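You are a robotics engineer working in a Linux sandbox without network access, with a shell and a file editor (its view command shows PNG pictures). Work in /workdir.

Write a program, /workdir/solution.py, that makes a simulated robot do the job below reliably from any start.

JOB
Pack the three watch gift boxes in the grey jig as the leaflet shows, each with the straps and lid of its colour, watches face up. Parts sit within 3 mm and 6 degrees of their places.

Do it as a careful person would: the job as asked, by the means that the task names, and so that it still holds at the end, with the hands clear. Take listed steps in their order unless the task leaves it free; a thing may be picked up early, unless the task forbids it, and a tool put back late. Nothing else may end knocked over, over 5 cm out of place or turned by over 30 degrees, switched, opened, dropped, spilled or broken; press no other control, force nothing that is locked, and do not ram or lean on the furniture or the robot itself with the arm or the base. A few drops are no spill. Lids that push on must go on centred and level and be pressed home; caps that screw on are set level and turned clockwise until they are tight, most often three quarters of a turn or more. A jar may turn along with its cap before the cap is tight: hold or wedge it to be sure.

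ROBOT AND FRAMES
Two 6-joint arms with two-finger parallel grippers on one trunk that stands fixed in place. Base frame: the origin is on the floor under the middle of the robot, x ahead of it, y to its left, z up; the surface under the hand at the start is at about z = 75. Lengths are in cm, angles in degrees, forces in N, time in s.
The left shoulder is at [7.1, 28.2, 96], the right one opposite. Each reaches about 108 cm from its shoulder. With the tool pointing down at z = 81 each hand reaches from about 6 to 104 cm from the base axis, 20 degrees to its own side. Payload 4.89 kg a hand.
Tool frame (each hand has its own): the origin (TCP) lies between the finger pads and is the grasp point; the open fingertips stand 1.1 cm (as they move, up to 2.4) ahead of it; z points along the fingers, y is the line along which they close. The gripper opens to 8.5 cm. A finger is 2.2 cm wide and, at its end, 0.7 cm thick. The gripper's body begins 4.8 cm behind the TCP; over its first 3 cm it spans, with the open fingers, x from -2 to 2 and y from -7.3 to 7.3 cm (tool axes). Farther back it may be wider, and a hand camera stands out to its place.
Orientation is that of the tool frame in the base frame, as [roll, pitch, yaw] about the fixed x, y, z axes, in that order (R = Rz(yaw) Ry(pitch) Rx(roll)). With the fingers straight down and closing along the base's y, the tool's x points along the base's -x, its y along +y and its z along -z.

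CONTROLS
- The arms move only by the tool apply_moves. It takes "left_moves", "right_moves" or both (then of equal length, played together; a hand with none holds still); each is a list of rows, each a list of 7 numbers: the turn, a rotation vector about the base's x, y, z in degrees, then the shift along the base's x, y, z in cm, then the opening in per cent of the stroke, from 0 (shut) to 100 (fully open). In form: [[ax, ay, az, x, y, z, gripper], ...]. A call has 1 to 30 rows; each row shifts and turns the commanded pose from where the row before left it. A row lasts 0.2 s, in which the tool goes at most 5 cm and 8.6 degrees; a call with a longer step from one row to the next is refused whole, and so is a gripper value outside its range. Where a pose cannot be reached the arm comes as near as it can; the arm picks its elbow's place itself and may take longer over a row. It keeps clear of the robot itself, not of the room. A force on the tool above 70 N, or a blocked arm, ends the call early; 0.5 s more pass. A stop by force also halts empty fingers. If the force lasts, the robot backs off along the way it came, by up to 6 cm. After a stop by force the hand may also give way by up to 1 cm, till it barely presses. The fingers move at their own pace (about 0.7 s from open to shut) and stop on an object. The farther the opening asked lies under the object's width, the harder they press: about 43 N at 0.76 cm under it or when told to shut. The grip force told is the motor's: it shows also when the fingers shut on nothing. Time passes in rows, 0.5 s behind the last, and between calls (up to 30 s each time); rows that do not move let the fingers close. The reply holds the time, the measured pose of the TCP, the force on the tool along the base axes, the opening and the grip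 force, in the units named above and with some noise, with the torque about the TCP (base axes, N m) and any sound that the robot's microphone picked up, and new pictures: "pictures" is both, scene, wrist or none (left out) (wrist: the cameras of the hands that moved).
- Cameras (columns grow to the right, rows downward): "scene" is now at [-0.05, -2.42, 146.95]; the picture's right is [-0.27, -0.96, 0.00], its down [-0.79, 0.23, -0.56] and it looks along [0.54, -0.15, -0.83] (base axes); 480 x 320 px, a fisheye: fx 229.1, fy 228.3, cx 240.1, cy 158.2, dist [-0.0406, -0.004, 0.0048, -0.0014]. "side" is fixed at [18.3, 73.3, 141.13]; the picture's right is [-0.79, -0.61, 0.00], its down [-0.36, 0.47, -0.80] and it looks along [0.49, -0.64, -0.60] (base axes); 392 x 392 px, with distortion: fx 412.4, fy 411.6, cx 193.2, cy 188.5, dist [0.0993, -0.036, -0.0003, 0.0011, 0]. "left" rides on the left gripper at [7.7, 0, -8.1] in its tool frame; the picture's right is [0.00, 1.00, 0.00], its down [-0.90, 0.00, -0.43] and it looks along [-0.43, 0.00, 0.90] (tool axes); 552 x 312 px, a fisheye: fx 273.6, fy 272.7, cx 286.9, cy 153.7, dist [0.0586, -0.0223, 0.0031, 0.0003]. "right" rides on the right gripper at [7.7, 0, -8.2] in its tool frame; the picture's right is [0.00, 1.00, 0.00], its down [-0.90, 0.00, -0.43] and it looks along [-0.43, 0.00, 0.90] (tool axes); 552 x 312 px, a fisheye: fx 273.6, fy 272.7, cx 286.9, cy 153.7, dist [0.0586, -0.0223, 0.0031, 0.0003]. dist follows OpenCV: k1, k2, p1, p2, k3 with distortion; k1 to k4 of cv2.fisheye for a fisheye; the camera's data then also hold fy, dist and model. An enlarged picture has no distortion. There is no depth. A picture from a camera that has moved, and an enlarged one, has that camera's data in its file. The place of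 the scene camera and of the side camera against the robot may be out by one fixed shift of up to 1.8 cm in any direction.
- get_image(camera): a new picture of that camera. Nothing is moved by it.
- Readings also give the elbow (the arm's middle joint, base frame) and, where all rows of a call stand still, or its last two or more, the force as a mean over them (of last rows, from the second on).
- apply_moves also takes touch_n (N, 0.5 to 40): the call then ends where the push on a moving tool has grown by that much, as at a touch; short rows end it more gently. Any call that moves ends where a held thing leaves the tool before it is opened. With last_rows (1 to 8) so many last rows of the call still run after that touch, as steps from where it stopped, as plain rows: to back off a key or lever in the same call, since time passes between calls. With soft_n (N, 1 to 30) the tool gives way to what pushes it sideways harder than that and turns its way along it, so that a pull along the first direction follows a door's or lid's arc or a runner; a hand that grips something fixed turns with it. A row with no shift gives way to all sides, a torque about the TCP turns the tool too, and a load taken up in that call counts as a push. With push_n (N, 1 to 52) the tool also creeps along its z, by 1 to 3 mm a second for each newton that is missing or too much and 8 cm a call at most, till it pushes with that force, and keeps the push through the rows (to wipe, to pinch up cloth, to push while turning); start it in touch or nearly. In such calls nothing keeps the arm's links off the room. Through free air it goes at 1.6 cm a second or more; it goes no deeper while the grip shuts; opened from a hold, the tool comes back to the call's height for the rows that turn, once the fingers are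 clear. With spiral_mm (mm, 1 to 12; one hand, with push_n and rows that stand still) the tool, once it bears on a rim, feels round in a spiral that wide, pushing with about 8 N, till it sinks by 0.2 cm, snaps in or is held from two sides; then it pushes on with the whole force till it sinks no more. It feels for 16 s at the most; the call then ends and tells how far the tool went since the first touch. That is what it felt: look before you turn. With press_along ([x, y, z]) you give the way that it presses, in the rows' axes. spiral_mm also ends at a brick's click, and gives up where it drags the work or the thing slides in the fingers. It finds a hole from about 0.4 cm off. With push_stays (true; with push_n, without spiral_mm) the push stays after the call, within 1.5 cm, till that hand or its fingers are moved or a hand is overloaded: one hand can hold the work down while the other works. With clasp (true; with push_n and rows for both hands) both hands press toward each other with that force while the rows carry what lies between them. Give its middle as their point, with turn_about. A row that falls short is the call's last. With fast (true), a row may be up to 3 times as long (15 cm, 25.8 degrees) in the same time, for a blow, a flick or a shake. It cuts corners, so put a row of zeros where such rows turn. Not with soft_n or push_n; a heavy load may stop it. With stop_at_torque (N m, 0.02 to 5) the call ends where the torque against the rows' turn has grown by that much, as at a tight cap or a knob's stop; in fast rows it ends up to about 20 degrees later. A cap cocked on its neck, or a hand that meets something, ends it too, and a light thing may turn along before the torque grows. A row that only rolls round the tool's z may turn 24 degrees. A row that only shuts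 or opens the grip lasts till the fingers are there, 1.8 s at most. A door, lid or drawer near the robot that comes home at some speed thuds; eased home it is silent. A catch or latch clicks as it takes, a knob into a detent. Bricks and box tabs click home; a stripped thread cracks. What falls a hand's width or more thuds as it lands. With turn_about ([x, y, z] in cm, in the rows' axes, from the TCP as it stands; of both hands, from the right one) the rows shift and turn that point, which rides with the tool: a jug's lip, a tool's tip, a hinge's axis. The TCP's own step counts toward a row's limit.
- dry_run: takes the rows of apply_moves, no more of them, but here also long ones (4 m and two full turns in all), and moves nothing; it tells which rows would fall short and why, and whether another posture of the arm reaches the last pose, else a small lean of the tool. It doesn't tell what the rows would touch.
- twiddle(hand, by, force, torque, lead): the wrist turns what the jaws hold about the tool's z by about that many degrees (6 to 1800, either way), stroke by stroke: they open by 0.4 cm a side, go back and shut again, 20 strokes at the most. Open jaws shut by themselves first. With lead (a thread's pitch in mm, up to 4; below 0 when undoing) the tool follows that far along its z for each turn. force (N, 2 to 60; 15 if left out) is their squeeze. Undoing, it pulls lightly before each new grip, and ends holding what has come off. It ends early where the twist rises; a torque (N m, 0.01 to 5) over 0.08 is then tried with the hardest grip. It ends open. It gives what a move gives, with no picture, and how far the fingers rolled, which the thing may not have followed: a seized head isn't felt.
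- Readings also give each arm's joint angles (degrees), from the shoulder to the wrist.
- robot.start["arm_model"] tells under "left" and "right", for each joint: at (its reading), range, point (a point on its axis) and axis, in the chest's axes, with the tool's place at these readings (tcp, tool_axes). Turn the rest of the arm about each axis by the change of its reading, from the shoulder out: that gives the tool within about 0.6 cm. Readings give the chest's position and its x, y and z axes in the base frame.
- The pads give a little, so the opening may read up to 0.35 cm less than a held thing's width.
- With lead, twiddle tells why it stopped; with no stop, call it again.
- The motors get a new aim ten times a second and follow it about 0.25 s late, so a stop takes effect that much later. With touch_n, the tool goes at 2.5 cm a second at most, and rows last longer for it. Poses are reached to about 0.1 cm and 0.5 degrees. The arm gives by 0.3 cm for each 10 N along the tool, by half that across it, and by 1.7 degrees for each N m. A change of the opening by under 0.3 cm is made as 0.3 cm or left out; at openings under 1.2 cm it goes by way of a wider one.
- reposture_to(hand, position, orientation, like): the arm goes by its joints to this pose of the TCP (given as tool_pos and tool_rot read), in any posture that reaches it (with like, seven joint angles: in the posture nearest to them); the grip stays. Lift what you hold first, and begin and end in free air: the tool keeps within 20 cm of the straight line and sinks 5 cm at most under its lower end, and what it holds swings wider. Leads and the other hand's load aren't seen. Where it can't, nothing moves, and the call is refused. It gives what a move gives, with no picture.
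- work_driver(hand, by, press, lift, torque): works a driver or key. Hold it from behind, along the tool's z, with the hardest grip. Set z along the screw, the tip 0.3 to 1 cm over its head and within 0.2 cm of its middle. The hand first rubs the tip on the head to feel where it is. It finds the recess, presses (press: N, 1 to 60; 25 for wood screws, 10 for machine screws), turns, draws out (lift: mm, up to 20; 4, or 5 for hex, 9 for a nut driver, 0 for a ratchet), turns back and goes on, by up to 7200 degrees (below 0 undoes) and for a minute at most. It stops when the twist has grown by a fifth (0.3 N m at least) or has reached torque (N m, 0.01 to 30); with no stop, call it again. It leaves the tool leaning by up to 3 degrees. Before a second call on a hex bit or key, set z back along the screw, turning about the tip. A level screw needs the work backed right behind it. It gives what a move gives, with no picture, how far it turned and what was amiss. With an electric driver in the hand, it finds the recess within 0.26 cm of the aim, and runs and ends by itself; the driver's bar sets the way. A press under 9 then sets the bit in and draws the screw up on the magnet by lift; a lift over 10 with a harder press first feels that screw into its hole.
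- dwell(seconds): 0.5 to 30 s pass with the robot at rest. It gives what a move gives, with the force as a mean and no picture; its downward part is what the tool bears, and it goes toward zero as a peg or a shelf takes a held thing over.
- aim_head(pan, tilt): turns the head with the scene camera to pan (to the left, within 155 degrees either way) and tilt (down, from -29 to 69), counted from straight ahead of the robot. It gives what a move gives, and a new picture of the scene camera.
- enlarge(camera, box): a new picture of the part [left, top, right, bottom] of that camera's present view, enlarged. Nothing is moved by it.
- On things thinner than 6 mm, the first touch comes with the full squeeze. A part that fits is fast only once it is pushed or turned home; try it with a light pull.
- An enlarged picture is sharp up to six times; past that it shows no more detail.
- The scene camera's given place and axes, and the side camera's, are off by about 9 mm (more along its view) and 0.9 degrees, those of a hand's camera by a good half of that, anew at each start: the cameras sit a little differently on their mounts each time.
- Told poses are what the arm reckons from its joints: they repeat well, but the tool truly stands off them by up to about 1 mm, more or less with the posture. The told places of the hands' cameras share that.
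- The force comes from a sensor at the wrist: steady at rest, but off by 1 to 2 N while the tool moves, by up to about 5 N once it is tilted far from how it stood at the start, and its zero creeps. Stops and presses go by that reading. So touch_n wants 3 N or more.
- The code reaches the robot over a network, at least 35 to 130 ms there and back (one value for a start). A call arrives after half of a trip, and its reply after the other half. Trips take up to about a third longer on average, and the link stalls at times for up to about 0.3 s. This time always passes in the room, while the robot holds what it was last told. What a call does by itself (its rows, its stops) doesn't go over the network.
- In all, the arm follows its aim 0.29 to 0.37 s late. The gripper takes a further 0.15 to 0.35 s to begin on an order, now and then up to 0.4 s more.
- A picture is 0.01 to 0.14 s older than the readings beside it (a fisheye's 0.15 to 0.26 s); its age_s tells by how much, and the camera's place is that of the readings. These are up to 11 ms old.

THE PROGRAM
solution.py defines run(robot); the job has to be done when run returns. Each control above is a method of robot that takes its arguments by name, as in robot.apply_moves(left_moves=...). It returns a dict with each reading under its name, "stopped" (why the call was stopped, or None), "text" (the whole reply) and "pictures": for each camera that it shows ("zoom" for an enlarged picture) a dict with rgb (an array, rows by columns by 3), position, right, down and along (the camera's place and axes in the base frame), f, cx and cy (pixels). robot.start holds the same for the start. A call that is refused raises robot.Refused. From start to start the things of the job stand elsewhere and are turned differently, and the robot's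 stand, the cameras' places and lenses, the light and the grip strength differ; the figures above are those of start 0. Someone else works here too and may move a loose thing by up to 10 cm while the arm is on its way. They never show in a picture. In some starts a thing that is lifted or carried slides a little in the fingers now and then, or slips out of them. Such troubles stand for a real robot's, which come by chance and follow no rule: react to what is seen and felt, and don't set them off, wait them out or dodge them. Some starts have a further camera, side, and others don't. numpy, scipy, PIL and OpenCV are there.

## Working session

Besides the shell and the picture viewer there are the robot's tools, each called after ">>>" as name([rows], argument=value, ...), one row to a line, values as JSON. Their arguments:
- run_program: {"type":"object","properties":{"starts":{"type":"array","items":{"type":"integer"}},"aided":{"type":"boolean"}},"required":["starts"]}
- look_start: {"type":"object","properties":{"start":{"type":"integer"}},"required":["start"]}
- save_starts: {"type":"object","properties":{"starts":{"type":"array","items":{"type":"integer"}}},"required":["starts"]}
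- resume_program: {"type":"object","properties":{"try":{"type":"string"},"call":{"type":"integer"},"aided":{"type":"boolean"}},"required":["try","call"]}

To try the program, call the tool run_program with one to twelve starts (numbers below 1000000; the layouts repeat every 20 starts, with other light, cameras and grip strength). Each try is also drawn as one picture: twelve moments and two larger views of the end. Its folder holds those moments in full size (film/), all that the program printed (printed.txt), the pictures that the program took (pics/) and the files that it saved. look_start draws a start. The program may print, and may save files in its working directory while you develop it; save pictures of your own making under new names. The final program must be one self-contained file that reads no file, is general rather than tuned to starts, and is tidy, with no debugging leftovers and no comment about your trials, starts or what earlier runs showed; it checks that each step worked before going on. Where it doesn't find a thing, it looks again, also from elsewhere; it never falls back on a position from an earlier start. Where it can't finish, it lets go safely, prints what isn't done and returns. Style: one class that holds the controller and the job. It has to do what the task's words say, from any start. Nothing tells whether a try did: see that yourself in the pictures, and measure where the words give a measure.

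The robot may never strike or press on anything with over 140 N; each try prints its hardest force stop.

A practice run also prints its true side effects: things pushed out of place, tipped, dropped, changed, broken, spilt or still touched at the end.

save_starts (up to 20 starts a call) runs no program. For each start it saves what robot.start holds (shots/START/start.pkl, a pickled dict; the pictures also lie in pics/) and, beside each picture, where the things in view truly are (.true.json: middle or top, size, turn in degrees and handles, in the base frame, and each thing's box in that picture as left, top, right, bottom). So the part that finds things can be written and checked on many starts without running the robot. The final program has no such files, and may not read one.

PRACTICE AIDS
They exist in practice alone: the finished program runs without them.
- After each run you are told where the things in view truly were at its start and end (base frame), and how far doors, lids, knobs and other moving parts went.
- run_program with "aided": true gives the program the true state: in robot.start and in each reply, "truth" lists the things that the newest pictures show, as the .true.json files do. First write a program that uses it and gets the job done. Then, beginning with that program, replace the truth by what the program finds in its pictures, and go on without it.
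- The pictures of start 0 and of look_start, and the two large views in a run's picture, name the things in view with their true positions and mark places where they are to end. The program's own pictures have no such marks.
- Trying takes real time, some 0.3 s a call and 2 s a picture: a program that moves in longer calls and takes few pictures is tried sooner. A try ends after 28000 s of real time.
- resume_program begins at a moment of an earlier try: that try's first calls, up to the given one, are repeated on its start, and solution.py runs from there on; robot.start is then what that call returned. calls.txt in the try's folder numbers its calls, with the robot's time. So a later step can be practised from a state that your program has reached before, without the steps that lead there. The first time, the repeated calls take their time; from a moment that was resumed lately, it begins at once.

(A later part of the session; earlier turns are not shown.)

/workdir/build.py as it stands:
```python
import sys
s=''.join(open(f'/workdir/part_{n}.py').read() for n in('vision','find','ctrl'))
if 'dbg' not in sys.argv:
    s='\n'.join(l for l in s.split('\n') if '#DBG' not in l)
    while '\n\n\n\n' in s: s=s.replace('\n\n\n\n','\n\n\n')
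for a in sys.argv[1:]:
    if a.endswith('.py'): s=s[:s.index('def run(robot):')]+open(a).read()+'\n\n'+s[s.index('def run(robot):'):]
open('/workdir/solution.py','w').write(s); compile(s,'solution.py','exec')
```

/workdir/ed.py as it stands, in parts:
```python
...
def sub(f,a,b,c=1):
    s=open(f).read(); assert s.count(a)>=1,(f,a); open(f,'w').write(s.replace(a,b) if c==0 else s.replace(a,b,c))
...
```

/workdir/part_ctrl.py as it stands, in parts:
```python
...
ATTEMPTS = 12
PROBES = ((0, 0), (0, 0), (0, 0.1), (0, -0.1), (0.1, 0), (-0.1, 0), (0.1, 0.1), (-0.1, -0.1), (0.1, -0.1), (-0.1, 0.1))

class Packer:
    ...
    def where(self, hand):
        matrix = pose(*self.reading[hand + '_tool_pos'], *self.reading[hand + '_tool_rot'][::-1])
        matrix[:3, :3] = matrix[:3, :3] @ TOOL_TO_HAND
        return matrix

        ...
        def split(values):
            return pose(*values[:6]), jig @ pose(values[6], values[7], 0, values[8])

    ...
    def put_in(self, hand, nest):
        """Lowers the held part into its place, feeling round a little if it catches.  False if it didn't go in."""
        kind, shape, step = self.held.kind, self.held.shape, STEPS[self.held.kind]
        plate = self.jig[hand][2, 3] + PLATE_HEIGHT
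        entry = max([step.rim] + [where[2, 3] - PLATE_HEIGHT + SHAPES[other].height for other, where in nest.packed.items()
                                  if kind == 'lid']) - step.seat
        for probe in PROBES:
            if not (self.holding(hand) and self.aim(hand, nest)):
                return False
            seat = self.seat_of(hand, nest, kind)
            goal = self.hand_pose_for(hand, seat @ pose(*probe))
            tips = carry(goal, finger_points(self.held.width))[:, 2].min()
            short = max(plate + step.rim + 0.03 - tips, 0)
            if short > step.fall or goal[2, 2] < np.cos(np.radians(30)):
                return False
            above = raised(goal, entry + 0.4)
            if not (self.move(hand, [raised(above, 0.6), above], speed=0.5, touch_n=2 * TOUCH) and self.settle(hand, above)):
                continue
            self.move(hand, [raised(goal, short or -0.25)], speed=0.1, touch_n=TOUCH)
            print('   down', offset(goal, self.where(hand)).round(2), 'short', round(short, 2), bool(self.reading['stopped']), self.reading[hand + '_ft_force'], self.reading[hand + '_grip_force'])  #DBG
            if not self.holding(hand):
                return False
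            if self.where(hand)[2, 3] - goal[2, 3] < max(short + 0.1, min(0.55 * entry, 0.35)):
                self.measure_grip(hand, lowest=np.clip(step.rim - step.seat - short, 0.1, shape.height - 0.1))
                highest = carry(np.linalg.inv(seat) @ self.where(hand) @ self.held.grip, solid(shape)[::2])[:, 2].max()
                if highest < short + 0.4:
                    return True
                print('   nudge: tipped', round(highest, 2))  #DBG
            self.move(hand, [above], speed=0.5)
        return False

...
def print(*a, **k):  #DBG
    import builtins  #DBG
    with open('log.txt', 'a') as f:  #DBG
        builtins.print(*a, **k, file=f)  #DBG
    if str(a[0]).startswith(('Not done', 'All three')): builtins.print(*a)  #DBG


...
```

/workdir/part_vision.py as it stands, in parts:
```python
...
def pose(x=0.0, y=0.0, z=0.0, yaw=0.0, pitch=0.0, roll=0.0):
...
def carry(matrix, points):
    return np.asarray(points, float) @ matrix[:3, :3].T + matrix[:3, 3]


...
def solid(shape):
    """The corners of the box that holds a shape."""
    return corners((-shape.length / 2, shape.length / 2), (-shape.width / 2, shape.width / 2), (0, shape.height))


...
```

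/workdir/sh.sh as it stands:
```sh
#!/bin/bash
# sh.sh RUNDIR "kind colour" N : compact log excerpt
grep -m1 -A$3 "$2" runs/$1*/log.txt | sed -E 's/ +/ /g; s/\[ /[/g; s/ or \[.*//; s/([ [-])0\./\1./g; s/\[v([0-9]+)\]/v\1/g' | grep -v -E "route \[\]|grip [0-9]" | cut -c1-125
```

```bash
cd /workdir && sed -n 724,736p part_ctrl.py; cat t12.py; cat ed.py; cat dr.py; ls runs | tail -20
```

```text
        self.opening[hand] = SHUT
        if start is not None and self.travel(hand, raised(start, 3)):
            if self.move(hand, [start], speed=0.3, touch_n=TOUCH):
                self.move(hand, [pose(*shift * (1 + RUN_UP / np.linalg.norm(shift))) @ start], speed=0.2, touch_n=2 * TOUCH)
            self.move(hand, [raised(self.where(hand), 3)], speed=0.9)
        self.forget(part)
        self.note_stray(self.search_round(part.kind, part.colour, part.pose[:2, 3] + shift), part.colour)

    # ------------------------------------------------------------ packing

    def base_of(self, hand, nest, kind):
        """The pose of the part, or of the nest, that takes this kind of part."""
        on = STEPS[kind].on
import re,glob,sys,numpy as np
PR=eval(sys.argv[1]); R={}
for d in sorted(sum((glob.glob('runs/'+a+'*') for a in sys.argv[2:]),[])):
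    L=open(d+'/log.txt').read().splitlines(); k=0
    for i,l in enumerate(L):
        m=re.search(r'(bottom|straps|inlay|watch|charger|lid) (\w+) ([\d.]+)$',l)
        if m and 'recheck' not in l: kind=m[1]; k=0; col=m[2]
        m=re.search(r'down \[(.*?)\] short ([\d.]+)',l)
        if m:
            v=np.array(m[1].split(),float); p=PR[min(k,len(PR)-1)]; k+=1
            h=re.search(r'held \[(.*?)\]',L[i+1]); pit=float(h[1].split()[4]) if h else 0
            if 'route' in L[i+1]:
                h=re.search(r'held \[(.*?)\]',L[i+2]); pit=float(h[1].split()[4]) if h else 0
            ok=v[2]-float(m[2])<0.11
            R.setdefault(kind,[]).append((v[0]+p[0],v[1]+p[1],ok,pit,d[-3:]+col[:3],k))
for kind in ('bottom','inlay','lid'):
    A=R[kind]; ok=np.array([a[:2] for a in A if a[2] and a[5]==1])
    print(kind,'first-try ok',len(ok),'of',sum(a[5]==1 for a in A),'mean',ok.mean(0).round(3),'x range',np.percentile(ok[:,0],[0,10,90,100]).round(2))
    print('  ',' '.join('%s%d(%.2f %.2f %s)'%(a[4] if a[5]==1 else '',a[5],a[0],a[1],'OK' if a[2] else '%.1f'%a[3]) for a in A if (not a[2] or a[5]>1) and a[5]<7))
V,F,C='part_vision.py','part_find.py','part_ctrl.py'
def sub(f,a,b,c=1):
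    s=open(f).read(); assert s.count(a)>=1,(f,a); open(f,'w').write(s.replace(a,b) if c==0 else s.replace(a,b,c))
def between(f,a,b,new):
    """replace from the start of a up to (not including) b"""
    s=open(f).read(); i=s.index(a); j=s.index(b,i+len(a)) if b else len(s); open(f,'w').write(s[:i]+new+s[j:])
"""dr.py RUN: one line per step of a drop run: number of attempts and notable events"""
import re,sys,glob
for d in sorted(glob.glob(f'runs/{sys.argv[1]}*')):
    steps={}; cur=None
    for l in open(d+'/log.txt').read().splitlines():
        m=re.search(r'(bottom|straps|inlay|watch|charger|lid) (\w+) ([\d.]+)$',l)
        if m and not 'recheck' in l: cur=steps.setdefault(m[1][:3]+' '+m[2],[]); cur.append('|'); continue
        if cur is None: continue
        for pat,t in (('DROP','D'),('left the tool','SLIP'),('STOP(?!.*left the tool)','STOP'),('SHORT','SHORT'),('refused','ref'),('moved','mov'),('not there','gone'),('put back','back'),('nudge room','room'),('nudge$','drag'),('tipped','tipped'),(r'stray upright \(.*True\)','flat'),(r'stray upright \(.*False\)','askew'),(r'stray upturned \(','upt'),(r'stray on edge \(','edge'),('stray upright None','-'),(r'down \[','d')):
            if re.search(pat,l): cur.append(t)
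    print('==',d[5:],l[-40:]); print('   '+'; '.join(k+' '+' '.join(v)[2:150] for k,v in steps.items() if v!=['|','d']))
022_start302
022_start303
022_start304
022_start305
023_start306
023_start309
023_start310
023_start314
024_start314
025_start315
025_start317
026_start316
026_start318
026_start319
027_start318
027_start319
027_start326
027_start327
027_start328
027_start329
```

```bash
cd /workdir && for d in runs/027_*; do echo == $d; ./sh.sh $d "inlay" 200 | grep -E "^inlay|down|tipped|base|inspect|held" | cut -c1-170 | head -40; done 2>/dev/null | head -150
```

```text
== runs/027_start318
== runs/027_start319
== runs/027_start326
== runs/027_start327
== runs/027_start328
== runs/027_start329
```

```bash
cd /workdir && python3 dr.py 027; python3 t12.py "((0, 0), (0, 0), (0, 0.1), (0, -0.1), (0.1, 0), (-0.1, 0), (0.1, 0.1), (-0.1, -0.1), (0.1, -0.1), (-0.1, 0.1))" 027; cat sh.sh
```

```text
== 027_start318 All three boxes are packed.
   str blue d d; inl blue d tipped d; cha black mov gone | d; cha blue SLIP flat | d
== 027_start319 All three boxes are packed.
   bot black mov d; str blue SLIP askew | d; inl pink d tipped d askew | d; cha pink d d
== 027_start326 All three boxes are packed.
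   inl pink d askew | d; cha black mov gone | d
== 027_start327 All three boxes are packed.
   inl pink d askew | d; lid pink d d d d d
== 027_start328 All three boxes are packed.
   inl blue SLIP flat | d
== 027_start329 All three boxes are packed.
   bot blue mov d; str blue d d
bottom first-try ok 18 of 18 mean [ 0.017 -0.017] x range [-0.02 -0.01  0.04  0.08]
   
inlay first-try ok 13 of 21 mean [0.037 0.01 ] x range [-0.01  0.01  0.08  0.09]
   318blu1(0.02 -0.02 -2.7) 2(0.01 0.07 OK) 319pin1(0.06 -0.01 -2.0) 2(0.00 0.04 1.8) 326bla1(0.03 -0.03 1.6) 326pin1(0.02 -0.02 1.6) 326blu1(-0.01 0.07 -1.8) 327pin1(0.00 0.00 1.4) 328bla1(0.00 -0.05 1.5) 329pin1(0.05 0.05 1.7)
lid first-try ok 17 of 18 mean [ 0.011 -0.014] x range [-0.05 -0.03  0.05  0.07]
   327pin1(-0.01 -0.06 0.3) 2(-0.05 0.00 1.4) 3(-0.05 0.14 0.2) 4(0.01 -0.11 0.0) 5(0.17 -0.02 OK)
#!/bin/bash
# sh.sh RUNDIR "kind colour" N : compact log excerpt
grep -m1 -A$3 "$2" runs/$1*/log.txt | sed -E 's/ +/ /g; s/\[ /[/g; s/ or \[.*//; s/([ [-])0\./\1./g; s/\[v([0-9]+)\]/v\1/g' | grep -v -E "route \[\]|grip [0-9]" | cut -c1-125
```

```bash
cd /workdir && for d in runs/027_*; do echo == $d; awk '/inlay (black|pink|blue) [0-9]/{p=1} /watch (black|pink|blue) [0-9]/{p=0} p' $d/log.txt | sed 's/\[v[0-9]*\]//g' | grep -E "inlay|down|tipped|inspect" | sed 's/  */ /g' | cut -c1-120; done | head -120
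```

```text
== runs/027_start318
inlay black 343.7
 down [ 0.01 0.05 -0.06 -0.15 -0.11 0.16] short 0 True [0.2, 0.0, 0.7] 7.6
 inspect [-0.06 0.03 0.01 -0.07 0.09 -0.03] 0.9 0.95
inlay pink 375.6
 down [ 0.07 -0.01 -0.03 0.24 -0.2 -0.04] short 0 True [-0.1, 0.1, 1.0] 8.9
 inspect [ 0.04 -0. 0. 0.23 -0.06 0.02] 0.86 0.95
inlay blue 409.8
 down [ 0.02 -0.02 0.15 0. 0.07 0.16] short 0 True [0.2, 0.6, 1.1] 8.6
 nudge: tipped 0.45
 down [ 0.01 0.07 -0.04 -0.06 0.21 -0.25] short 0 True [-0.1, 0.1, 1.8] 8.4
 inspect [-0.07 0.03 0. 0.07 0.07 0.01] 0.88 0.95
== runs/027_start319
inlay black 398.3
 down [ 0.03 0.04 -0.03 0.07 -0.33 0.02] short 0 True [-0.1, -0.4, 0.6] 6.8
 inspect [-0.02 0.04 0.01 0.05 -0.06 0.19] 0.93 0.92
inlay pink 429.0
 down [ 0.06 -0.01 0.12 0.2 -0.15 0.24] short 0 True [0.3, -0.7, -0.2] 7.5
 nudge: tipped 0.42
 down [0. 0.04 0.14 0.2 0.18 0.08] short 0 True [0.5, 0.0, 0.4] 7.2
 inspect [-0.09 0.01 0.25 0.22 2.48 -0.03] 0.9 0.9
 inspect [-0.12 0.03 0.29 0.17 2.56 -0.1 ] 0.9 0.91
inlay pink 487.4
 down [-0.01 0.05 -0.05 -0.04 -0.27 -0.03] short 0 True [0.0, -1.0, 0.3] 7.3
 inspect [-0.03 0.04 0.03 0.03 0.12 -0.06] 0.82 0.92
 recheck inlay black
 inspect [ 0.01 0.04 0.03 0.04 -0.09 0.12] 0.91 0.91
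 recheck inlay pink
 inspect [-0.02 0.04 0.08 0.05 0.31 -0.04] 0.81 0.91
 inspect [-0.02 0. -0.01 -0.14 -0.33 0.27] 0.94 0.89
inlay blue 532.7
 down [ 0.01 -0.01 -0.07 0.04 0.02 -0.05] short 0 True [0.0, -0.5, -0.1] 7.3
 inspect [-0.03 -0.05 0.07 -0.01 0.11 -0.01] 0.93 0.9
== runs/027_start326
inlay black 345.3
 down [ 0.03 -0.03 0.17 -0.01 0.19 0.04] short 0 True [1.8, 0.4, -0.5] 7.1
 inspect [-0.06 -0.02 0.04 -0.03 0.06 0. ] 0.87 0.95
inlay pink 382.6
 down [ 0.02 -0.02 0.15 0.1 0.2 0.14] short 0 True [1.2, 0.4, 0.1] 9.1
 inspect [-0.11 0.01 0.28 0.03 2.53 0.07] 0.79 0.93
 inspect [-0.11 0. 0.28 -0. 2.58 0.06] 0.8 0.94
inlay pink 432.3
 down [ 0.05 0. 0.07 0.05 -0.05 -0.03] short 0 True [0.9, 0.0, -1.2] 7.4
 inspect [ 0.01 0.03 0.03 0.04 -0.06 -0.04] 0.79 0.94
 recheck inlay black
 inspect [-0.09 -0.02 -0. -0. -0.09 0.07] 0.91 0.94
 recheck inlay pink
 inspect [-0.01 0. 0.01 0.01 0.04 0.06] 0.78 0.93
 inspect [ 0.1 -0.02 -0.04 -1.83 -0.32 0.07] 0.94 0.88
inlay blue 479.8
 down [-0.01 0.07 0.17 0.08 -0.07 0.04] short 0 True [0.8, 0.4, 0.5] 7.6
 inspect [ 0.02 -0.01 0.03 0.03 0.09 0.26] 0.86 0.94
== runs/027_start327
inlay black 316.5
 down [ 0.08 -0.02 -0.06 0.11 -0.26 -0.01] short 0 False [0.5, -0.4, 3.2] 12.9
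 inspect [ 0. -0.04 0.02 0.11 -0.11 -0.16] 0.93 0.92
inlay pink 352.7
 down [-0. 0. 0.17 -0.1 0.13 -0.11] short 0 True [1.2, 0.0, 0.4] 10.2
 inspect [-0.07 -0.05 0.27 -0.01 2.36 0.01] 0.9 0.91
 inspect [-0.08 -0.01 0.28 -0.02 2.39 0.07] 0.89 0.91
inlay pink 399.3
 down [ 0.09 0.04 -0.08 -0.11 -0.21 -0.14] short 0 True [0.5, -0.1, 0.5] 10.4
 inspect [-0.08 0.02 0.03 -0.07 0. 0.05] 0.85 0.92
 recheck inlay black
 inspect [-0. -0.01 0.04 0.07 -0.04 -0.07] 0.94 0.92
 recheck inlay pink
 inspect [-0.07 0.02 0.03 -0.06 -0.08 0.06] 0.88 0.92
 inspect [ 0.1 0.04 -0.05 -1.36 -0.31 0.06] 0.91 0.87
inlay blue 429.1
 down [ 0.02 -0.01 -0.11 0.2 -0.07 -0. ] short 0 False [0.5, -0.3, 3.0] 10.6
 inspect [-0.03 -0.02 0.02 0.23 -0.1 0.01] 0.93 0.93
== runs/027_start328
inlay black 316.2
 down [-0. -0.05 0.13 -0.18 0.22 -0.13] short 0 True [-0.7, -0.7, 0.7] 10.8
 inspect [-0.09 -0.05 0.04 -0.12 0.14 -0.03] 0.9 0.94
inlay pink 347.5
 down [ 0.02 -0. -0.15 0.14 -0.16 0.1 ] short 0 False [-1.1, -0.5, 1.4] 9.6
 inspect [-0.06 0.03 0.06 0.09 0.3 -0.18] 0.8 0.94
inlay blue 377.0
inlay blue 404.2
 down [ 0.01 0.02 -0.17 -0.17 -0.16 0.03] short 0 False [-0.1, -0.1, 2.8] 10.3
 inspect [-0.03 0.01 0.06 -0.13 0.09 0.2 ] 0.89 0.93
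 recheck inlay black
 inspect [-0.11 -0.06 0.08 -0.16 0.14 0.02] 0.91 0.94
 recheck inlay pink
 inspect [-0.05 0. 0.06 0.07 0.28 -0.12] 0.81 0.94
 recheck inlay blue
 inspect [-0.06 0.03 0.06 -0.14 0.06 0.07] 0.9 0.93
== runs/027_start329
inlay black 350.8
 down [ 0.08 -0.03 -0.09 0.07 0.23 0.03] short 0 True [-0.4, -0.8, 1.7] 10.4
 inspect [-0.06 -0.01 0.1 0.11 0.17 0.16] 0.93 0.89
inlay pink 383.2
 down [ 0.05 0.05 0.12 -0.09 0.02 -0.06] short 0 True [0.0, -0.5, 2.4] 9.8
 inspect [-0.09 0.02 0.04 0.03 0.09 -0.25] 0.84 0.9
inlay blue 416.0
 down [ 0.02 0.01 -0.11 0.2 -0.19 -0.15] short 0 False [-0.3, -0.9, 3.7] 10.6
 inspect [-0.07 0.01 0.07 0.2 0.12 0.1 ] 0.93 0.89
```

```bash
cd /workdir && cat > t13.py <<'E'
import re,glob,sys,numpy as np
R={}
for d in sorted(sum((glob.glob('runs/'+a+'*') for a in sys.argv[1:]),[])):
    L=open(d+'/log.txt').read().splitlines()
    for i,l in enumerate(L):
        m=re.search(r'(bottom|straps|inlay|watch|charger|lid) (\w+) ([\d.]+)$',l)
        if m and 'recheck' not in l: kind=m[1]
        m=re.search(r'down \[(.*?)\] short ([\d.]+)',l)
        if m and i+1<len(L):
            v=np.array(m[1].split(),float); h=re.search(r'held \[(.*?)\] [\d.]+ (SLID|or) \[(.*?)\]',L[i+1])
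            if not h or 'route' in L[i+1]: continue
            w=np.array(h[3 if h[2]=='SLID' else 1].split(),float)
            hl,hw={'bottom':(6,2.7),'straps':(5.5,2.25),'inlay':(5.75,2.45),'watch':(1.9,1.6),'charger':(1.4,1.4),'lid':(6,2.7)}[kind]
            hi=v[2]+w[2]+hl*abs(np.radians(w[4]))+hw*abs(np.radians(w[5]))-float(m[2])
            nxt=[x for x in L[i+2:i+6] if 'inspect' in x or 'tipped' in x][:1]
            res='T' if nxt and 'tipped' in nxt[0] else '?' 
            if nxt and 'inspect' in nxt[0]:
                u=np.array(re.search(r'inspect \[(.*?)\]',nxt[0])[1].split(),float); res='ok' if abs(u[2])<.22 and abs(u[4])<(1.5 if hl>5 else 4) else 'BAD'
            R.setdefault(kind,{}).setdefault(res,[]).append(round(hi,2))
for k,v in R.items():
    for r,a in v.items():
        a=sorted(a); print(k,r,len(a),np.percentile(a,[0,50,80]).round(2),'top',[float(x) for x in a[-10:]])
E
python3 t13.py 022 023 027
```

```text
bottom ok 47 [-0.11 -0.05 -0.02] top [-0.02, -0.02, -0.01, -0.01, -0.01, 0.01, 0.01, 0.14, 0.19, 0.29]
straps ok 48 [-0.04  0.02  0.05] top [0.05, 0.05, 0.05, 0.06, 0.06, 0.08, 0.08, 0.08, 0.09, 0.11]
inlay ok 48 [-0.14 -0.02  0.15] top [0.16, 0.2, 0.2, 0.24, 0.27, 0.28, 0.32, 0.33, 0.36, 0.39]
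inlay BAD 5 [0.28 0.3  0.32] top [0.28, 0.29, 0.3, 0.31, 0.38]
inlay T 2 [0.4  0.42 0.43] top [0.4, 0.44]
watch ok 46 [-0.04  0.02  0.04] top [0.04, 0.04, 0.05, 0.05, 0.06, 0.07, 0.08, 0.08, 0.09, 0.11]
watch BAD 1 [0.01 0.01 0.01] top [0.01]
charger ok 47 [-0.09  0.01  0.04] top [0.04, 0.05, 0.06, 0.06, 0.06, 0.07, 0.07, 0.08, 0.09, 0.09]
lid ok 45 [-0.13 -0.04 -0.01] top [-0.01, -0.01, -0.0, 0.0, 0.0, 0.01, 0.02, 0.04, 0.04, 0.1]
```

```bash
cd /workdir && python3 - <<'E'
from ed import *
sub(C,"PROBES = ((0, 0), (0, 0), (0, 0.1), (0, -0.1), (0.1, 0), (-0.1, 0), (0.1, 0.1), (-0.1, -0.1), (0.1, -0.1), (-0.1, 0.1))",
"PROBES = ((0, 0), (0, 0), (0.1, 0), (-0.1, 0), (0, 0.1), (0, -0.1), (0.1, 0.1), (-0.1, -0.1), (0.1, -0.1), (-0.1, 0.1))")
sub(C,"""        for probe in PROBES:
            if not (self.holding""","""        dodge = 0.0
        for probe in PROBES:
            if not (self.holding""")
sub(C,"seat @ pose(*probe))","seat @ pose(*probe) @ pose(dodge))")
sub(C,"""                highest = carry(np.linalg.inv(seat) @ self.where(hand) @ self.held.grip, solid(shape)[::2])[:, 2].max()
                if highest < short + 0.4:
                    return True
                print('   nudge: tipped', round(highest, 2))  #DBG
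""","""                underside = carry(np.linalg.inv(seat) @ self.where(hand) @ self.held.grip, solid(shape)[::2])
                caught_end, _, highest = underside[np.argmax(underside[:, 2])]
                if highest < (short + 0.4 if short else 0.23):
                    return True
                print('   nudge: tipped', round(highest, 2), round(caught_end))  #DBG
                dodge = -0.05 * np.sign(caught_end)
""")
E
sed -i 's/\bdodge\b/leeway/g' part_ctrl.py && grep -n "leeway" part_ctrl.py && python3 build.py dbg
```

```text
814:        leeway = 0.0
819:            goal = self.hand_pose_for(hand, seat @ pose(*probe) @ pose(leeway))
838:                leeway = -0.05 * np.sign(caught_end)
```

>>> run_program(starts=[330,331,332,333,334,335])

```text
start 330: the program ran to its end; ended at 1220 s after 700 calls; force stops 0; side effects: none; picture: runs/028_start330/film.png
truly, at the start (base frame, cm): black box bottom middle [36.3, 41.9, 75.9], turned 20.0 degrees; black strap pack middle [51.9, -48.3, 75.5], turned -52.0 degrees; brown box inlay middle [68.9, -17.4, 76.0], turned -78.0 degrees; finished smartwatch middle [44.8, 15.2, 75.6], turned 11.0 degrees; round white charger middle [36.7, 10.1, 75.5], turned -23.0 degrees; black box lid middle [62.9, 53.3, 76.2], turned 136.0 degrees; pink box bottom middle [43.8, 55.6, 75.9], turned -104.0 degrees; pink strap pack middle [39.7, -14.3, 75.5], turned 20.0 degrees; brown box inlay middle [54.5, -24.0, 76.0], turned 112.0 degrees; finished smartwatch middle [39.1, 0.0, 75.6], turned -152.0 degrees; round white charger middle [32.2, 0.1, 75.5], turned -116.0 degrees; pink box lid middle [55.8, 26.3, 76.2], turned 86.0 degrees; blue box bottom middle [38.4, 26.8, 75.9], turned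 155.0 degrees; blue strap pack middle [39.3, -32.8, 75.5], turned 113.0 degrees; brown box inlay middle [71.1, -42.6, 76.0], turned 18.0 degrees; finished smartwatch middle [46.1, -3.6, 75.6], turned -75.0 degrees
truly, at the end (base frame, cm): black box bottom middle [57.5, 14.6, 76.5], turned 90.0 degrees; black strap pack middle [57.5, 14.6, 76.3], turned -90.0 degrees; brown box inlay middle [57.4, 5.0, 77.8], turned -90.0 degrees; finished smartwatch middle [59.9, -4.5, 78.9], turned -90.0 degrees; round white charger middle [54.5, 5.0, 78.9], turned -23.0 degrees; black box lid middle [57.4, 14.6, 78.7], turned 90.0 degrees; pink box bottom middle [57.5, 5.0, 76.5], turned -90.0 degrees; pink strap pack middle [57.5, 5.0, 76.3], turned -87.0 degrees; brown box inlay middle [57.5, -4.6, 77.8], turned -90.0 degrees; finished smartwatch middle [59.9, 5.0, 78.9], turned -90.0 degrees; round white charger middle [54.5, -4.6, 78.9], turned -121.0 degrees; pink box lid middle [57.4, 5.0, 78.7], turned 90.0 degrees; blue box bottom middle [57.5, -4.5, 76.5], turned 90.0 degrees; blue strap pack middle [57.5, -4.5, 76.3], turned -90.0 degrees; brown box inlay middle [57.4, 14.6, 77.8], turned -90.0 degrees; finished smartwatch middle [59.8, 14.7, 78.9], turned -90.0 degrees
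Not done: the watch of the pink box
Not done: the charger of the pink box
Not done: the lid of the pink box

start 331: the program ran to its end; ended at 810 s after 493 calls; force stops 0; side effects: none; picture: runs/028_start331/film.png
truly, at the start (base frame, cm): black box bottom middle [55.6, 31.3, 75.9], turned -81.0 degrees; black strap pack middle [60.1, -47.3, 75.5], turned 172.0 degrees; brown box inlay middle [81.5, -21.9, 76.0], turned -92.0 degrees; finished smartwatch middle [55.0, -0.5, 75.6], turned -128.0 degrees; round white charger middle [54.6, 9.1, 75.5], turned 109.0 degrees; black box lid middle [88.4, 35.9, 76.2], turned 38.0 degrees; pink box bottom middle [56.8, 48.3, 75.9], turned 172.0 degrees; pink strap pack middle [59.7, -23.3, 75.5], turned -107.0 degrees; brown box inlay middle [75.7, -31.0, 76.0], turned -103.0 degrees; finished smartwatch middle [85.3, 4.2, 75.6], turned -10.0 degrees; round white charger middle [54.0, 21.3, 75.5], turned -122.0 degrees; pink box lid middle [73.3, 50.5, 76.2], turned -62.0 degrees; blue box bottom middle [62.3, 18.6, 75.9], turned 164.0 degrees; blue strap pack middle [58.8, -31.7, 75.5], turned 96.0 degrees; brown box inlay middle [82.1, -44.4, 76.0], turned -42.0 degrees; finished smartwatch middle [57.9, -15.0, 75.6], turned -104.0 degrees
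truly, at the end (base frame, cm): black box bottom middle [72.5, 9.6, 76.5], turned -90.0 degrees; black strap pack middle [72.5, 9.5, 76.3], turned -91.0 degrees; brown box inlay middle [72.4, 0.0, 77.8], turned -90.0 degrees; finished smartwatch middle [75.0, 9.6, 78.9], turned -90.0 degrees; round white charger middle [69.4, 0.0, 78.9], turned 108.0 degrees; black box lid middle [72.5, 9.6, 78.7], turned 90.0 degrees; pink box bottom middle [72.4, 0.0, 76.5], turned 90.0 degrees; pink strap pack middle [72.5, 0.0, 76.3], turned -91.0 degrees; brown box inlay middle [72.5, -9.4, 77.8], turned -90.0 degrees; finished smartwatch middle [74.8, 0.0, 78.9], turned -90.0 degrees; round white charger middle [69.5, -9.4, 78.9], turned -123.0 degrees; pink box lid middle [72.5, 0.0, 78.7], turned -90.0 degrees; blue box bottom middle [72.5, -9.4, 76.5], turned 90.0 degrees; blue strap pack middle [72.5, -9.4, 76.3], turned -90.0 degrees; brown box inlay middle [72.6, 9.6, 77.8], turned -90.0 degrees; finished smartwatch middle [74.9, -9.5, 78.9], turned -90.0 degrees
All three boxes are packed.

start 332: the program ran to its end; ended at 833 s after 479 calls; force stops 1, the hardest at 70 N; side effects: none; picture: runs/028_start332/film.png
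truly, at the start (base frame, cm): black box bottom middle [51.7, 25.7, 75.9], turned -90.0 degrees; black strap pack middle [44.0, -48.4, 75.5], turned 120.0 degrees; brown box inlay middle [73.1, -2.6, 76.0], turned -175.0 degrees; finished smartwatch middle [48.0, 7.9, 75.6], turned -133.0 degrees; round white charger middle [40.6, 6.5, 75.5], turned -108.0 degrees; black box lid middle [60.7, 39.3, 76.2], turned -175.0 degrees; pink box bottom middle [46.8, 37.8, 75.9], turned 71.0 degrees; pink strap pack middle [46.3, -32.5, 75.5], turned 8.0 degrees; brown box inlay middle [71.6, -37.1, 76.0], turned -88.0 degrees; finished smartwatch middle [44.4, -3.8, 75.6], turned 18.0 degrees; round white charger middle [73.3, -14.8, 75.5], turned -51.0 degrees; pink box lid middle [68.3, 17.4, 76.2], turned -100.0 degrees; blue box bottom middle [47.3, 15.4, 75.9], turned -90.0 degrees; blue strap pack middle [57.6, -36.3, 75.5], turned 117.0 degrees; brown box inlay middle [60.1, -48.9, 76.0], turned -111.0 degrees; finished smartwatch middle [51.1, -19.1, 75.6], turned -17.0 degrees
truly, at the end (base frame, cm): black box bottom middle [62.5, 4.6, 76.5], turned -90.0 degrees; black strap pack middle [62.4, 4.5, 76.3], turned -91.0 degrees; brown box inlay middle [62.4, -14.5, 77.8], turned -90.0 degrees; finished smartwatch middle [64.9, -4.9, 78.9], turned -90.0 degrees; round white charger middle [59.5, 4.6, 78.9], turned -106.0 degrees; black box lid middle [62.4, 4.6, 78.7], turned -90.0 degrees; pink box bottom middle [62.5, -5.0, 76.5], turned 90.0 degrees; pink strap pack middle [62.6, -4.9, 76.3], turned -90.0 degrees; brown box inlay middle [62.5, -5.0, 77.8], turned -90.0 degrees; finished smartwatch middle [64.8, 4.6, 78.9], turned -90.0 degrees; round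 white charger middle [59.5, -5.0, 78.9], turned -55.0 degrees; pink box lid middle [62.5, -5.0, 78.7], turned -90.0 degrees; blue box bottom middle [62.5, -14.5, 76.5], turned -90.0 degrees; blue strap pack middle [62.5, -14.5, 76.3], turned -89.0 degrees; brown box inlay middle [62.4, 4.6, 77.8], turned -90.0 degrees; finished smartwatch middle [64.8, -14.5, 78.9], turned -90.0 degrees
All three boxes are packed.

start 333: the program ran to its end; ended at 893 s after 533 calls; force stops 0; side effects: none; picture: runs/028_start333/film.png
truly, at the start (base frame, cm): black box bottom middle [54.6, 30.4, 75.9], turned -83.0 degrees; black strap pack middle [51.1, -49.2, 75.5], turned -43.0 degrees; brown box inlay middle [72.5, -24.4, 76.0], turned -106.0 degrees; finished smartwatch middle [53.7, -7.5, 75.6], turned -4.0 degrees; round white charger middle [59.8, 38.6, 75.5], turned -120.0 degrees; black box lid middle [52.9, 49.1, 76.2], turned -132.0 degrees; pink box bottom middle [75.3, 47.2, 75.9], turned -113.0 degrees; pink strap pack middle [53.4, -19.1, 75.5], turned -61.0 degrees; brown box inlay middle [81.5, -37.2, 76.0], turned 146.0 degrees; finished smartwatch middle [53.5, 7.0, 75.6], turned 81.0 degrees; round white charger middle [45.7, -31.7, 75.5], turned 111.0 degrees; pink box lid middle [86.7, 23.3, 76.2], turned -99.0 degrees; blue box bottom middle [52.1, 17.0, 75.9], turned -35.0 degrees; blue strap pack middle [56.3, -31.5, 75.5], turned 162.0 degrees; brown box inlay middle [71.5, -44.9, 76.0], turned -7.0 degrees; finished smartwatch middle [79.0, 2.0, 75.6], turned -66.0 degrees
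truly, at the end (base frame, cm): black box bottom middle [67.4, 9.5, 76.5], turned -90.0 degrees; black strap pack middle [67.4, 9.5, 76.3], turned -90.0 degrees; brown box inlay middle [67.5, 0.0, 77.8], turned -90.0 degrees; finished smartwatch middle [69.9, 0.0, 78.9], turned -90.0 degrees; round white charger middle [64.4, 9.6, 78.9], turned -123.0 degrees; black box lid middle [67.4, 9.5, 78.7], turned -90.0 degrees; pink box bottom middle [67.5, 0.0, 76.5], turned -90.0 degrees; pink strap pack middle [67.5, 0.0, 76.3], turned -90.0 degrees; brown box inlay middle [67.6, -9.6, 77.8], turned -90.0 degrees; finished smartwatch middle [70.0, -9.6, 78.9], turned -90.0 degrees; round white charger middle [64.5, -9.6, 78.9], turned 110.0 degrees; pink box lid middle [67.4, 0.0, 78.7], turned -90.0 degrees; blue box bottom middle [67.6, -9.6, 76.5], turned -90.0 degrees; blue strap pack middle [67.6, -9.5, 76.3], turned -90.0 degrees; brown box inlay middle [67.4, 9.6, 77.8], turned -90.0 degrees; finished smartwatch middle [69.8, 9.6, 78.9], turned -91.0 degrees
All three boxes are packed.

start 334: the program ran to its end; ended at 765 s after 489 calls; force stops 0; side effects: none; picture: runs/028_start334/film.png
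truly, at the start (base frame, cm): black box bottom middle [52.7, 36.3, 75.9], turned -101.0 degrees; black strap pack middle [71.8, -43.1, 75.5], turned -168.0 degrees; brown box inlay middle [73.4, -16.5, 76.0], turned -112.0 degrees; finished smartwatch middle [54.0, 14.3, 75.6], turned -88.0 degrees; round white charger middle [78.0, 19.4, 75.5], turned -51.0 degrees; black box lid middle [87.2, 52.3, 76.2], turned -41.0 degrees; pink box bottom middle [55.4, 49.6, 75.9], turned 22.0 degrees; pink strap pack middle [50.1, -14.0, 75.5], turned 122.0 degrees; brown box inlay middle [68.6, -28.1, 76.0], turned -89.0 degrees; finished smartwatch middle [53.8, 6.1, 75.6], turned 54.0 degrees; round white charger middle [46.9, 2.3, 75.5], turned 48.0 degrees; pink box lid middle [73.1, 28.2, 76.2], turned -85.0 degrees; blue box bottom middle [52.5, 24.5, 75.9], turned -36.0 degrees; blue strap pack middle [55.3, -29.9, 75.5], turned -15.0 degrees; brown box inlay middle [58.5, -42.4, 76.0], turned -120.0 degrees; finished smartwatch middle [53.9, -3.6, 75.6], turned -129.0 degrees
truly, at the end (base frame, cm): black box bottom middle [67.6, 14.5, 76.5], turned -90.0 degrees; black strap pack middle [67.5, 14.5, 76.3], turned -89.0 degrees; brown box inlay middle [67.6, 4.9, 77.8], turned -90.0 degrees; finished smartwatch middle [69.9, -4.5, 78.9], turned -90.0 degrees; round white charger middle [64.6, 14.4, 78.9], turned -52.0 degrees; black box lid middle [67.6, 14.5, 78.7], turned -90.0 degrees; pink box bottom middle [67.6, 5.0, 76.5], turned 90.0 degrees; pink strap pack middle [67.5, 4.9, 76.3], turned -90.0 degrees; brown box inlay middle [67.5, -4.5, 77.8], turned -90.0 degrees; finished smartwatch middle [69.9, 5.0, 78.9], turned -89.0 degrees; round white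 charger middle [64.5, -4.4, 78.9], turned 49.0 degrees; pink box lid middle [67.6, 4.9, 78.7], turned -90.0 degrees; blue box bottom middle [67.5, -4.5, 76.5], turned -90.0 degrees; blue strap pack middle [67.5, -4.5, 76.3], turned -92.0 degrees; brown box inlay middle [67.6, 14.5, 77.8], turned -90.0 degrees; finished smartwatch middle [70.0, 14.5, 78.9], turned -90.0 degrees
All three boxes are packed.

start 335: the program ran to its end; ended at 886 s after 530 calls; force stops 0; side effects: none; picture: runs/028_start335/film.png
truly, at the start (base frame, cm): black box bottom middle [54.8, 24.0, 75.9], turned 172.0 degrees; black strap pack middle [47.3, -58.6, 75.5], turned -118.0 degrees; brown box inlay middle [69.7, -32.1, 76.0], turned 92.0 degrees; finished smartwatch middle [50.2, -5.6, 75.6], turned -29.0 degrees; round white charger middle [48.0, -15.3, 75.5], turned -129.0 degrees; black box lid middle [80.2, 33.1, 76.2], turned -94.0 degrees; pink box bottom middle [55.9, 42.4, 75.9], turned 127.0 degrees; pink strap pack middle [45.8, -30.3, 75.5], turned 81.0 degrees; brown box inlay middle [63.6, -45.3, 76.0], turned -95.0 degrees; finished smartwatch middle [41.8, -8.2, 75.6], turned -132.0 degrees; round white charger middle [41.6, -15.0, 75.5], turned -10.0 degrees; pink box lid middle [66.7, 11.3, 76.2], turned 51.0 degrees; blue box bottom middle [44.8, 6.1, 75.9], turned -67.0 degrees; blue strap pack middle [51.1, -45.7, 75.5], turned -150.0 degrees; brown box inlay middle [76.8, -57.5, 76.0], turned -137.0 degrees; finished smartwatch middle [41.5, -39.2, 75.6], turned 81.0 degrees
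truly, at the end (base frame, cm): black box bottom middle [62.5, -0.5, 76.5], turned 90.0 degrees; black strap pack middle [62.5, -0.5, 76.3], turned -88.0 degrees; brown box inlay middle [62.5, -0.5, 77.8], turned -90.0 degrees; finished smartwatch middle [64.9, -9.9, 78.9], turned -90.0 degrees; round white charger middle [59.4, -19.6, 78.9], turned -126.0 degrees; black box lid middle [62.5, -0.6, 78.7], turned -90.0 degrees; pink box bottom middle [62.6, -9.9, 76.5], turned 90.0 degrees; pink strap pack middle [62.6, -10.0, 76.3], turned -90.0 degrees; brown box inlay middle [62.5, -10.0, 77.8], turned -90.0 degrees; finished smartwatch middle [64.9, -0.5, 78.9], turned -90.0 degrees; round white charger middle [59.5, -10.0, 78.9], turned -10.0 degrees; pink box lid middle [62.5, -10.0, 78.7], turned 90.0 degrees; blue box bottom middle [62.5, -19.5, 76.5], turned -90.0 degrees; blue strap pack middle [62.5, -19.5, 76.3], turned -90.0 degrees; brown box inlay middle [62.4, -19.6, 77.8], turned -89.0 degrees; finished smartwatch middle [64.9, -19.5, 78.9], turned -90.0 degrees
All three boxes are packed.
```

```bash
cd /workdir; python3 dr.py 028; ./sh.sh 028_start330 "watch pink" 70
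```

```text
== 028_start330 Not done: the lid of the pink box
   bot pink mov d; cha black SLIP flat | d; cha blue d d d; lid pink d - - - - - |; lid blue d - - - - - - - - - -
== 028_start331 All three boxes are packed.
   str blue mov gone | d; inl blue d tipped d; wat blue SLIP flat | d
== 028_start332 All three boxes are packed.
   inl pink d tipped d; wat pink mov gone | d; cha blue STOP d; lid pink d d d; lid blue d d d
== 028_start333 All three boxes are packed.
   wat blue SLIP flat | d; cha black SLIP flat | d; lid pink d d d d
== 028_start334 All three boxes are packed.
   cha pink SLIP flat | d; cha blue d d
== 028_start335 All three boxes are packed.
   inl pink SLIP flat | d d tipped d tipped d d d; inl blue mov gone | d; wat black SLIP flat | d; lid pink gone | d
watch pink 457.0
 v98 seen right [39.08 .01 74.94 -61.42] .86 .98 grasp [. . .] 4.3 -.1
 v100 first [.03 -.03 .05 .14 -.32 -. ] .78
 route [[-10.0, .0]]
 v101 held [. -. .01 . -.28 -. ] .74
 v102 base [.03 -.01 -.02] .78 .3
 down [.01 .04 .27 .22 -.2 -.11] short .25 False [.3, .1, .1] 17.1
 v103 held [. . -. .11 -.14 -. ] .83
 v104 v105 v106 v107 level [.09 .02 -.05 .32 -.48 .44] .66 free [.1 .03 -.06 .36 -.64 .63] .66
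 inspect [.09 .02 -.05 .32 -.48 .44] .66 .91
 base [-. .02 -. ] .75 1.0
watch blue 487.6
 v108 seen left [44.77 15.22 74.94 100.57] .82 .97 grasp [. . .] 4.3 .3
 v110 first [.02 -.02 .01 .09 -.12 .01] .77
 route [[-10.0, -10.0]]
 v111 held [. . .01 -.03 -.26 . ] .74
 v112 base [-.02 -.02 -.04] .8 .3
 down [.01 .05 .23 -.2 .02 -.09] short .22 False [.4, -.2, .4] 16.9
 v113 held [. . .01 .03 -.19 . ] .73
 v114 v115 v116 v117 level [.01 .06 .01 -.07 -.35 -.07] .66 free [-.07 .07 .13 -.09 .43 .28] .63
 inspect [.01 .06 .01 -.07 -.35 -.07] .66 .92
 base [.02 .01 -.02] .71 1.0
charger black 526.3
 v118 seen right [57.75 -15.96 74.94 -. ] .7 .7 grasp [. -. .] 3.9 -.8
 v120 first [-.03 -.03 -. -. . . ] .77
 route [[-10.0, -17.0], [-10.0, 10.0]]
 STOP stopped in row 11 (right hand): the held thing left the tool; the commanded pose is now the measured one [48.03, 14.59,
 v121 v122 v123 stray upright ([47.5, 10.5, 74.9, -126.3, .0, .0], .54, .54, True) [48. 11.1]
charger black 565.5
 v124 seen left [47.48 10.44 74.94 -. ] .66 .66 grasp [. . .] 3.9 -.8
 v126 first [-.01 -.01 . -. . . ] .75
 route [[-10.0, 10.0]]
 v127 held [. . . -. . .] .73
 v128 base [.01 -.02 -.03] .75 .3
 down [.02 -.02 .24 -.12 -.1 -. ] short .22 False [.3, .0, 1.4] 9.9
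 v129 held [. -. -. -. . .] .77
 v130 v131 v132 v133 level [-.01 -.05 .06 -. .49 -.07] .86 free [-.01 -.05 .06 . .49 -.08] .86
 inspect [-.01 -.05 .06 -. .49 -.07] .86 .91
 base [-. .02 -.01] .74 1.0
 recheck watch black
 v134 v135 v136 v137 level [-.03 .06 . -.05 -.24 .14] .6 free [-.1 .08 .12 -.02 .28 .62] .58
 inspect [-.03 .06 . -.05 -.24 .14] .6 .96
 base [-.02 -. -. ] .67 1.0
 recheck charger black
 v138 v139 v140 v141 level [.01 -.06 .03 . .35 .03] .8 free [.01 -.06 .02 . .34 .04] .79
 inspect [.01 -.06 .03 . .35 .03] .8 .91
 base [. . -.02] .74 1.0
 recheck watch pink
 v142 v143 v144 v145 level [.08 -.02 -.03 .3 -.45 .12] .66 free [.08 -.02 -.03 .31 -.57 .15] .66
 inspect [.08 -.02 -.03 .3 -.45 .12] .66 .91
 base [. -.02 -.01] .77 1.0
 recheck watch blue
 v146 v147 v148 v149 level [-.02 .04 -.01 -.14 -.43 -.1 ] .64 free [-.02 .04 -.01 -.17 -.45 -.05] .64
 inspect [-.02 .04 -.01 -.14 -.43 -.1 ] .64 .86
 base [-.01 -.02 -.02] .68 1.0
charger pink 617.9
 v150 seen left [36.62 10.14 74.94 -. ] .71 .71 grasp [. . .] 3.9 -.8
 v152 first [. -.02 . -. . -. ] .77
 v153 held [-. -. . . . -.] .67
 v154 base [.03 .01 -.01] .78 .3
 down [-.03 . .29 .07 .2 .1 ] short .26 False [.0, .1, 2.2] 17.4
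 v155 held [. . . -. . .] .74
 v156 v157 v158 v159 level [-.03 .03 -. . -.03 .11] .84 free [-.03 .03 -. . -.05 .11] .83
 inspect [-.03 .03 -. . -.03 .11] .84 .9
 base [-.04 . . ] .79 1.0
```

```bash
cd /workdir && grep -n -B12 -A10 "STOP" runs/028_start332/log.txt | sed -E 's/ +/ /g' | cut -c1-220 | head -70
```

```text
172- down [ 0.06 -0.06 0.36 0.12 0. -0. ] short 0.28 False [0.2, 0.3, -1.2] 18.5
173- [v138] held [-0. -0. 0. 0. 0. 0.] 0.77 or [-0.11 0.01 0.11 -0. 1.16 0.53] 0.82 18.5
174- [v139] [v140] [v141] [v142] level [ 0. -0.02 0.04 0. 0.31 0.14] 0.89 free [ 0. -0.02 0.04 0. 0.3 0.16] 0.89
175- inspect [ 0. -0.02 0.04 0. 0.31 0.14] 0.89 0.96
176- base [0. 0.01 0.12] 0.69 1.0
177-charger blue 650.3
178- [v143] seen right [ 45.45 -12.42 74.98 0. ] 0.92 0.98 grasp [0. 0. 0.] 3.9 -0.8
179- [v144] grip 2.76 19.0 [0.3, 0.1, -0.8] bias -0.0
180- [v145] first [-0. -0. 0. -0. 0. -0.] 0.78 or [-0.13 -0. 0.12 0. 1.46 0.04] 0.82 18.9
181- route []
182- [v146] held [-0. -0. -0. 0. 0. -0.] 0.74 or [-0.11 0. 0.1 0. 1.32 0.08] 0.77 18.8
183- [v147] base [-0.03 0.01 0.05] 0.73 0.3
184: STOP stopped in row 5 (right hand): the force on the tool passed its limit at 70 N (the readings are from after the stop); the commanded pose is now the measured one [59.44, -14.5, 81.12] 2.76 18.7 670.9
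185- down [-0.03 0.01 0.3 0.24 0.1 0. ] short 0.32 True [-1.2, 0.4, 2.4] 18.7
186- [v148] held [-0. -0. 0. 0. 0. 0.] 0.76 or [-0.1 0.01 0.09 0. 1.25 0.32] 0.8 18.7
187- [v149] [v150] [v151] [v152] level [-0.01 0.01 0.06 0. 0.52 0.1 ] 0.93 free [-0.01 0.01 0.06 -0. 0.56 0.11] 0.93
188- inspect [-0.01 0.01 0.06 0. 0.52 0.1 ] 0.93 0.94
189- base [ 0.07 -0.03 -0.08] 0.72 1.0
190-lid black 678.7
191- [v153] seen left [60.71 39.22 74.98 94.76] 0.74 0.94 grasp [ 0. 180. 0.] 6.5 0.1
192- [v154] grip 5.36 9.0 [-0.4, 0.6, 0.4] bias 0.04
193- [v155] first [-0.01 0.02 0.08 -0.31 0.15 -0.09] 0.76 or [-0.01 0. 0.08 -0.29 0.15 -0.54] 0.77 9.5
194- route [[9.0, 10.0]]
```

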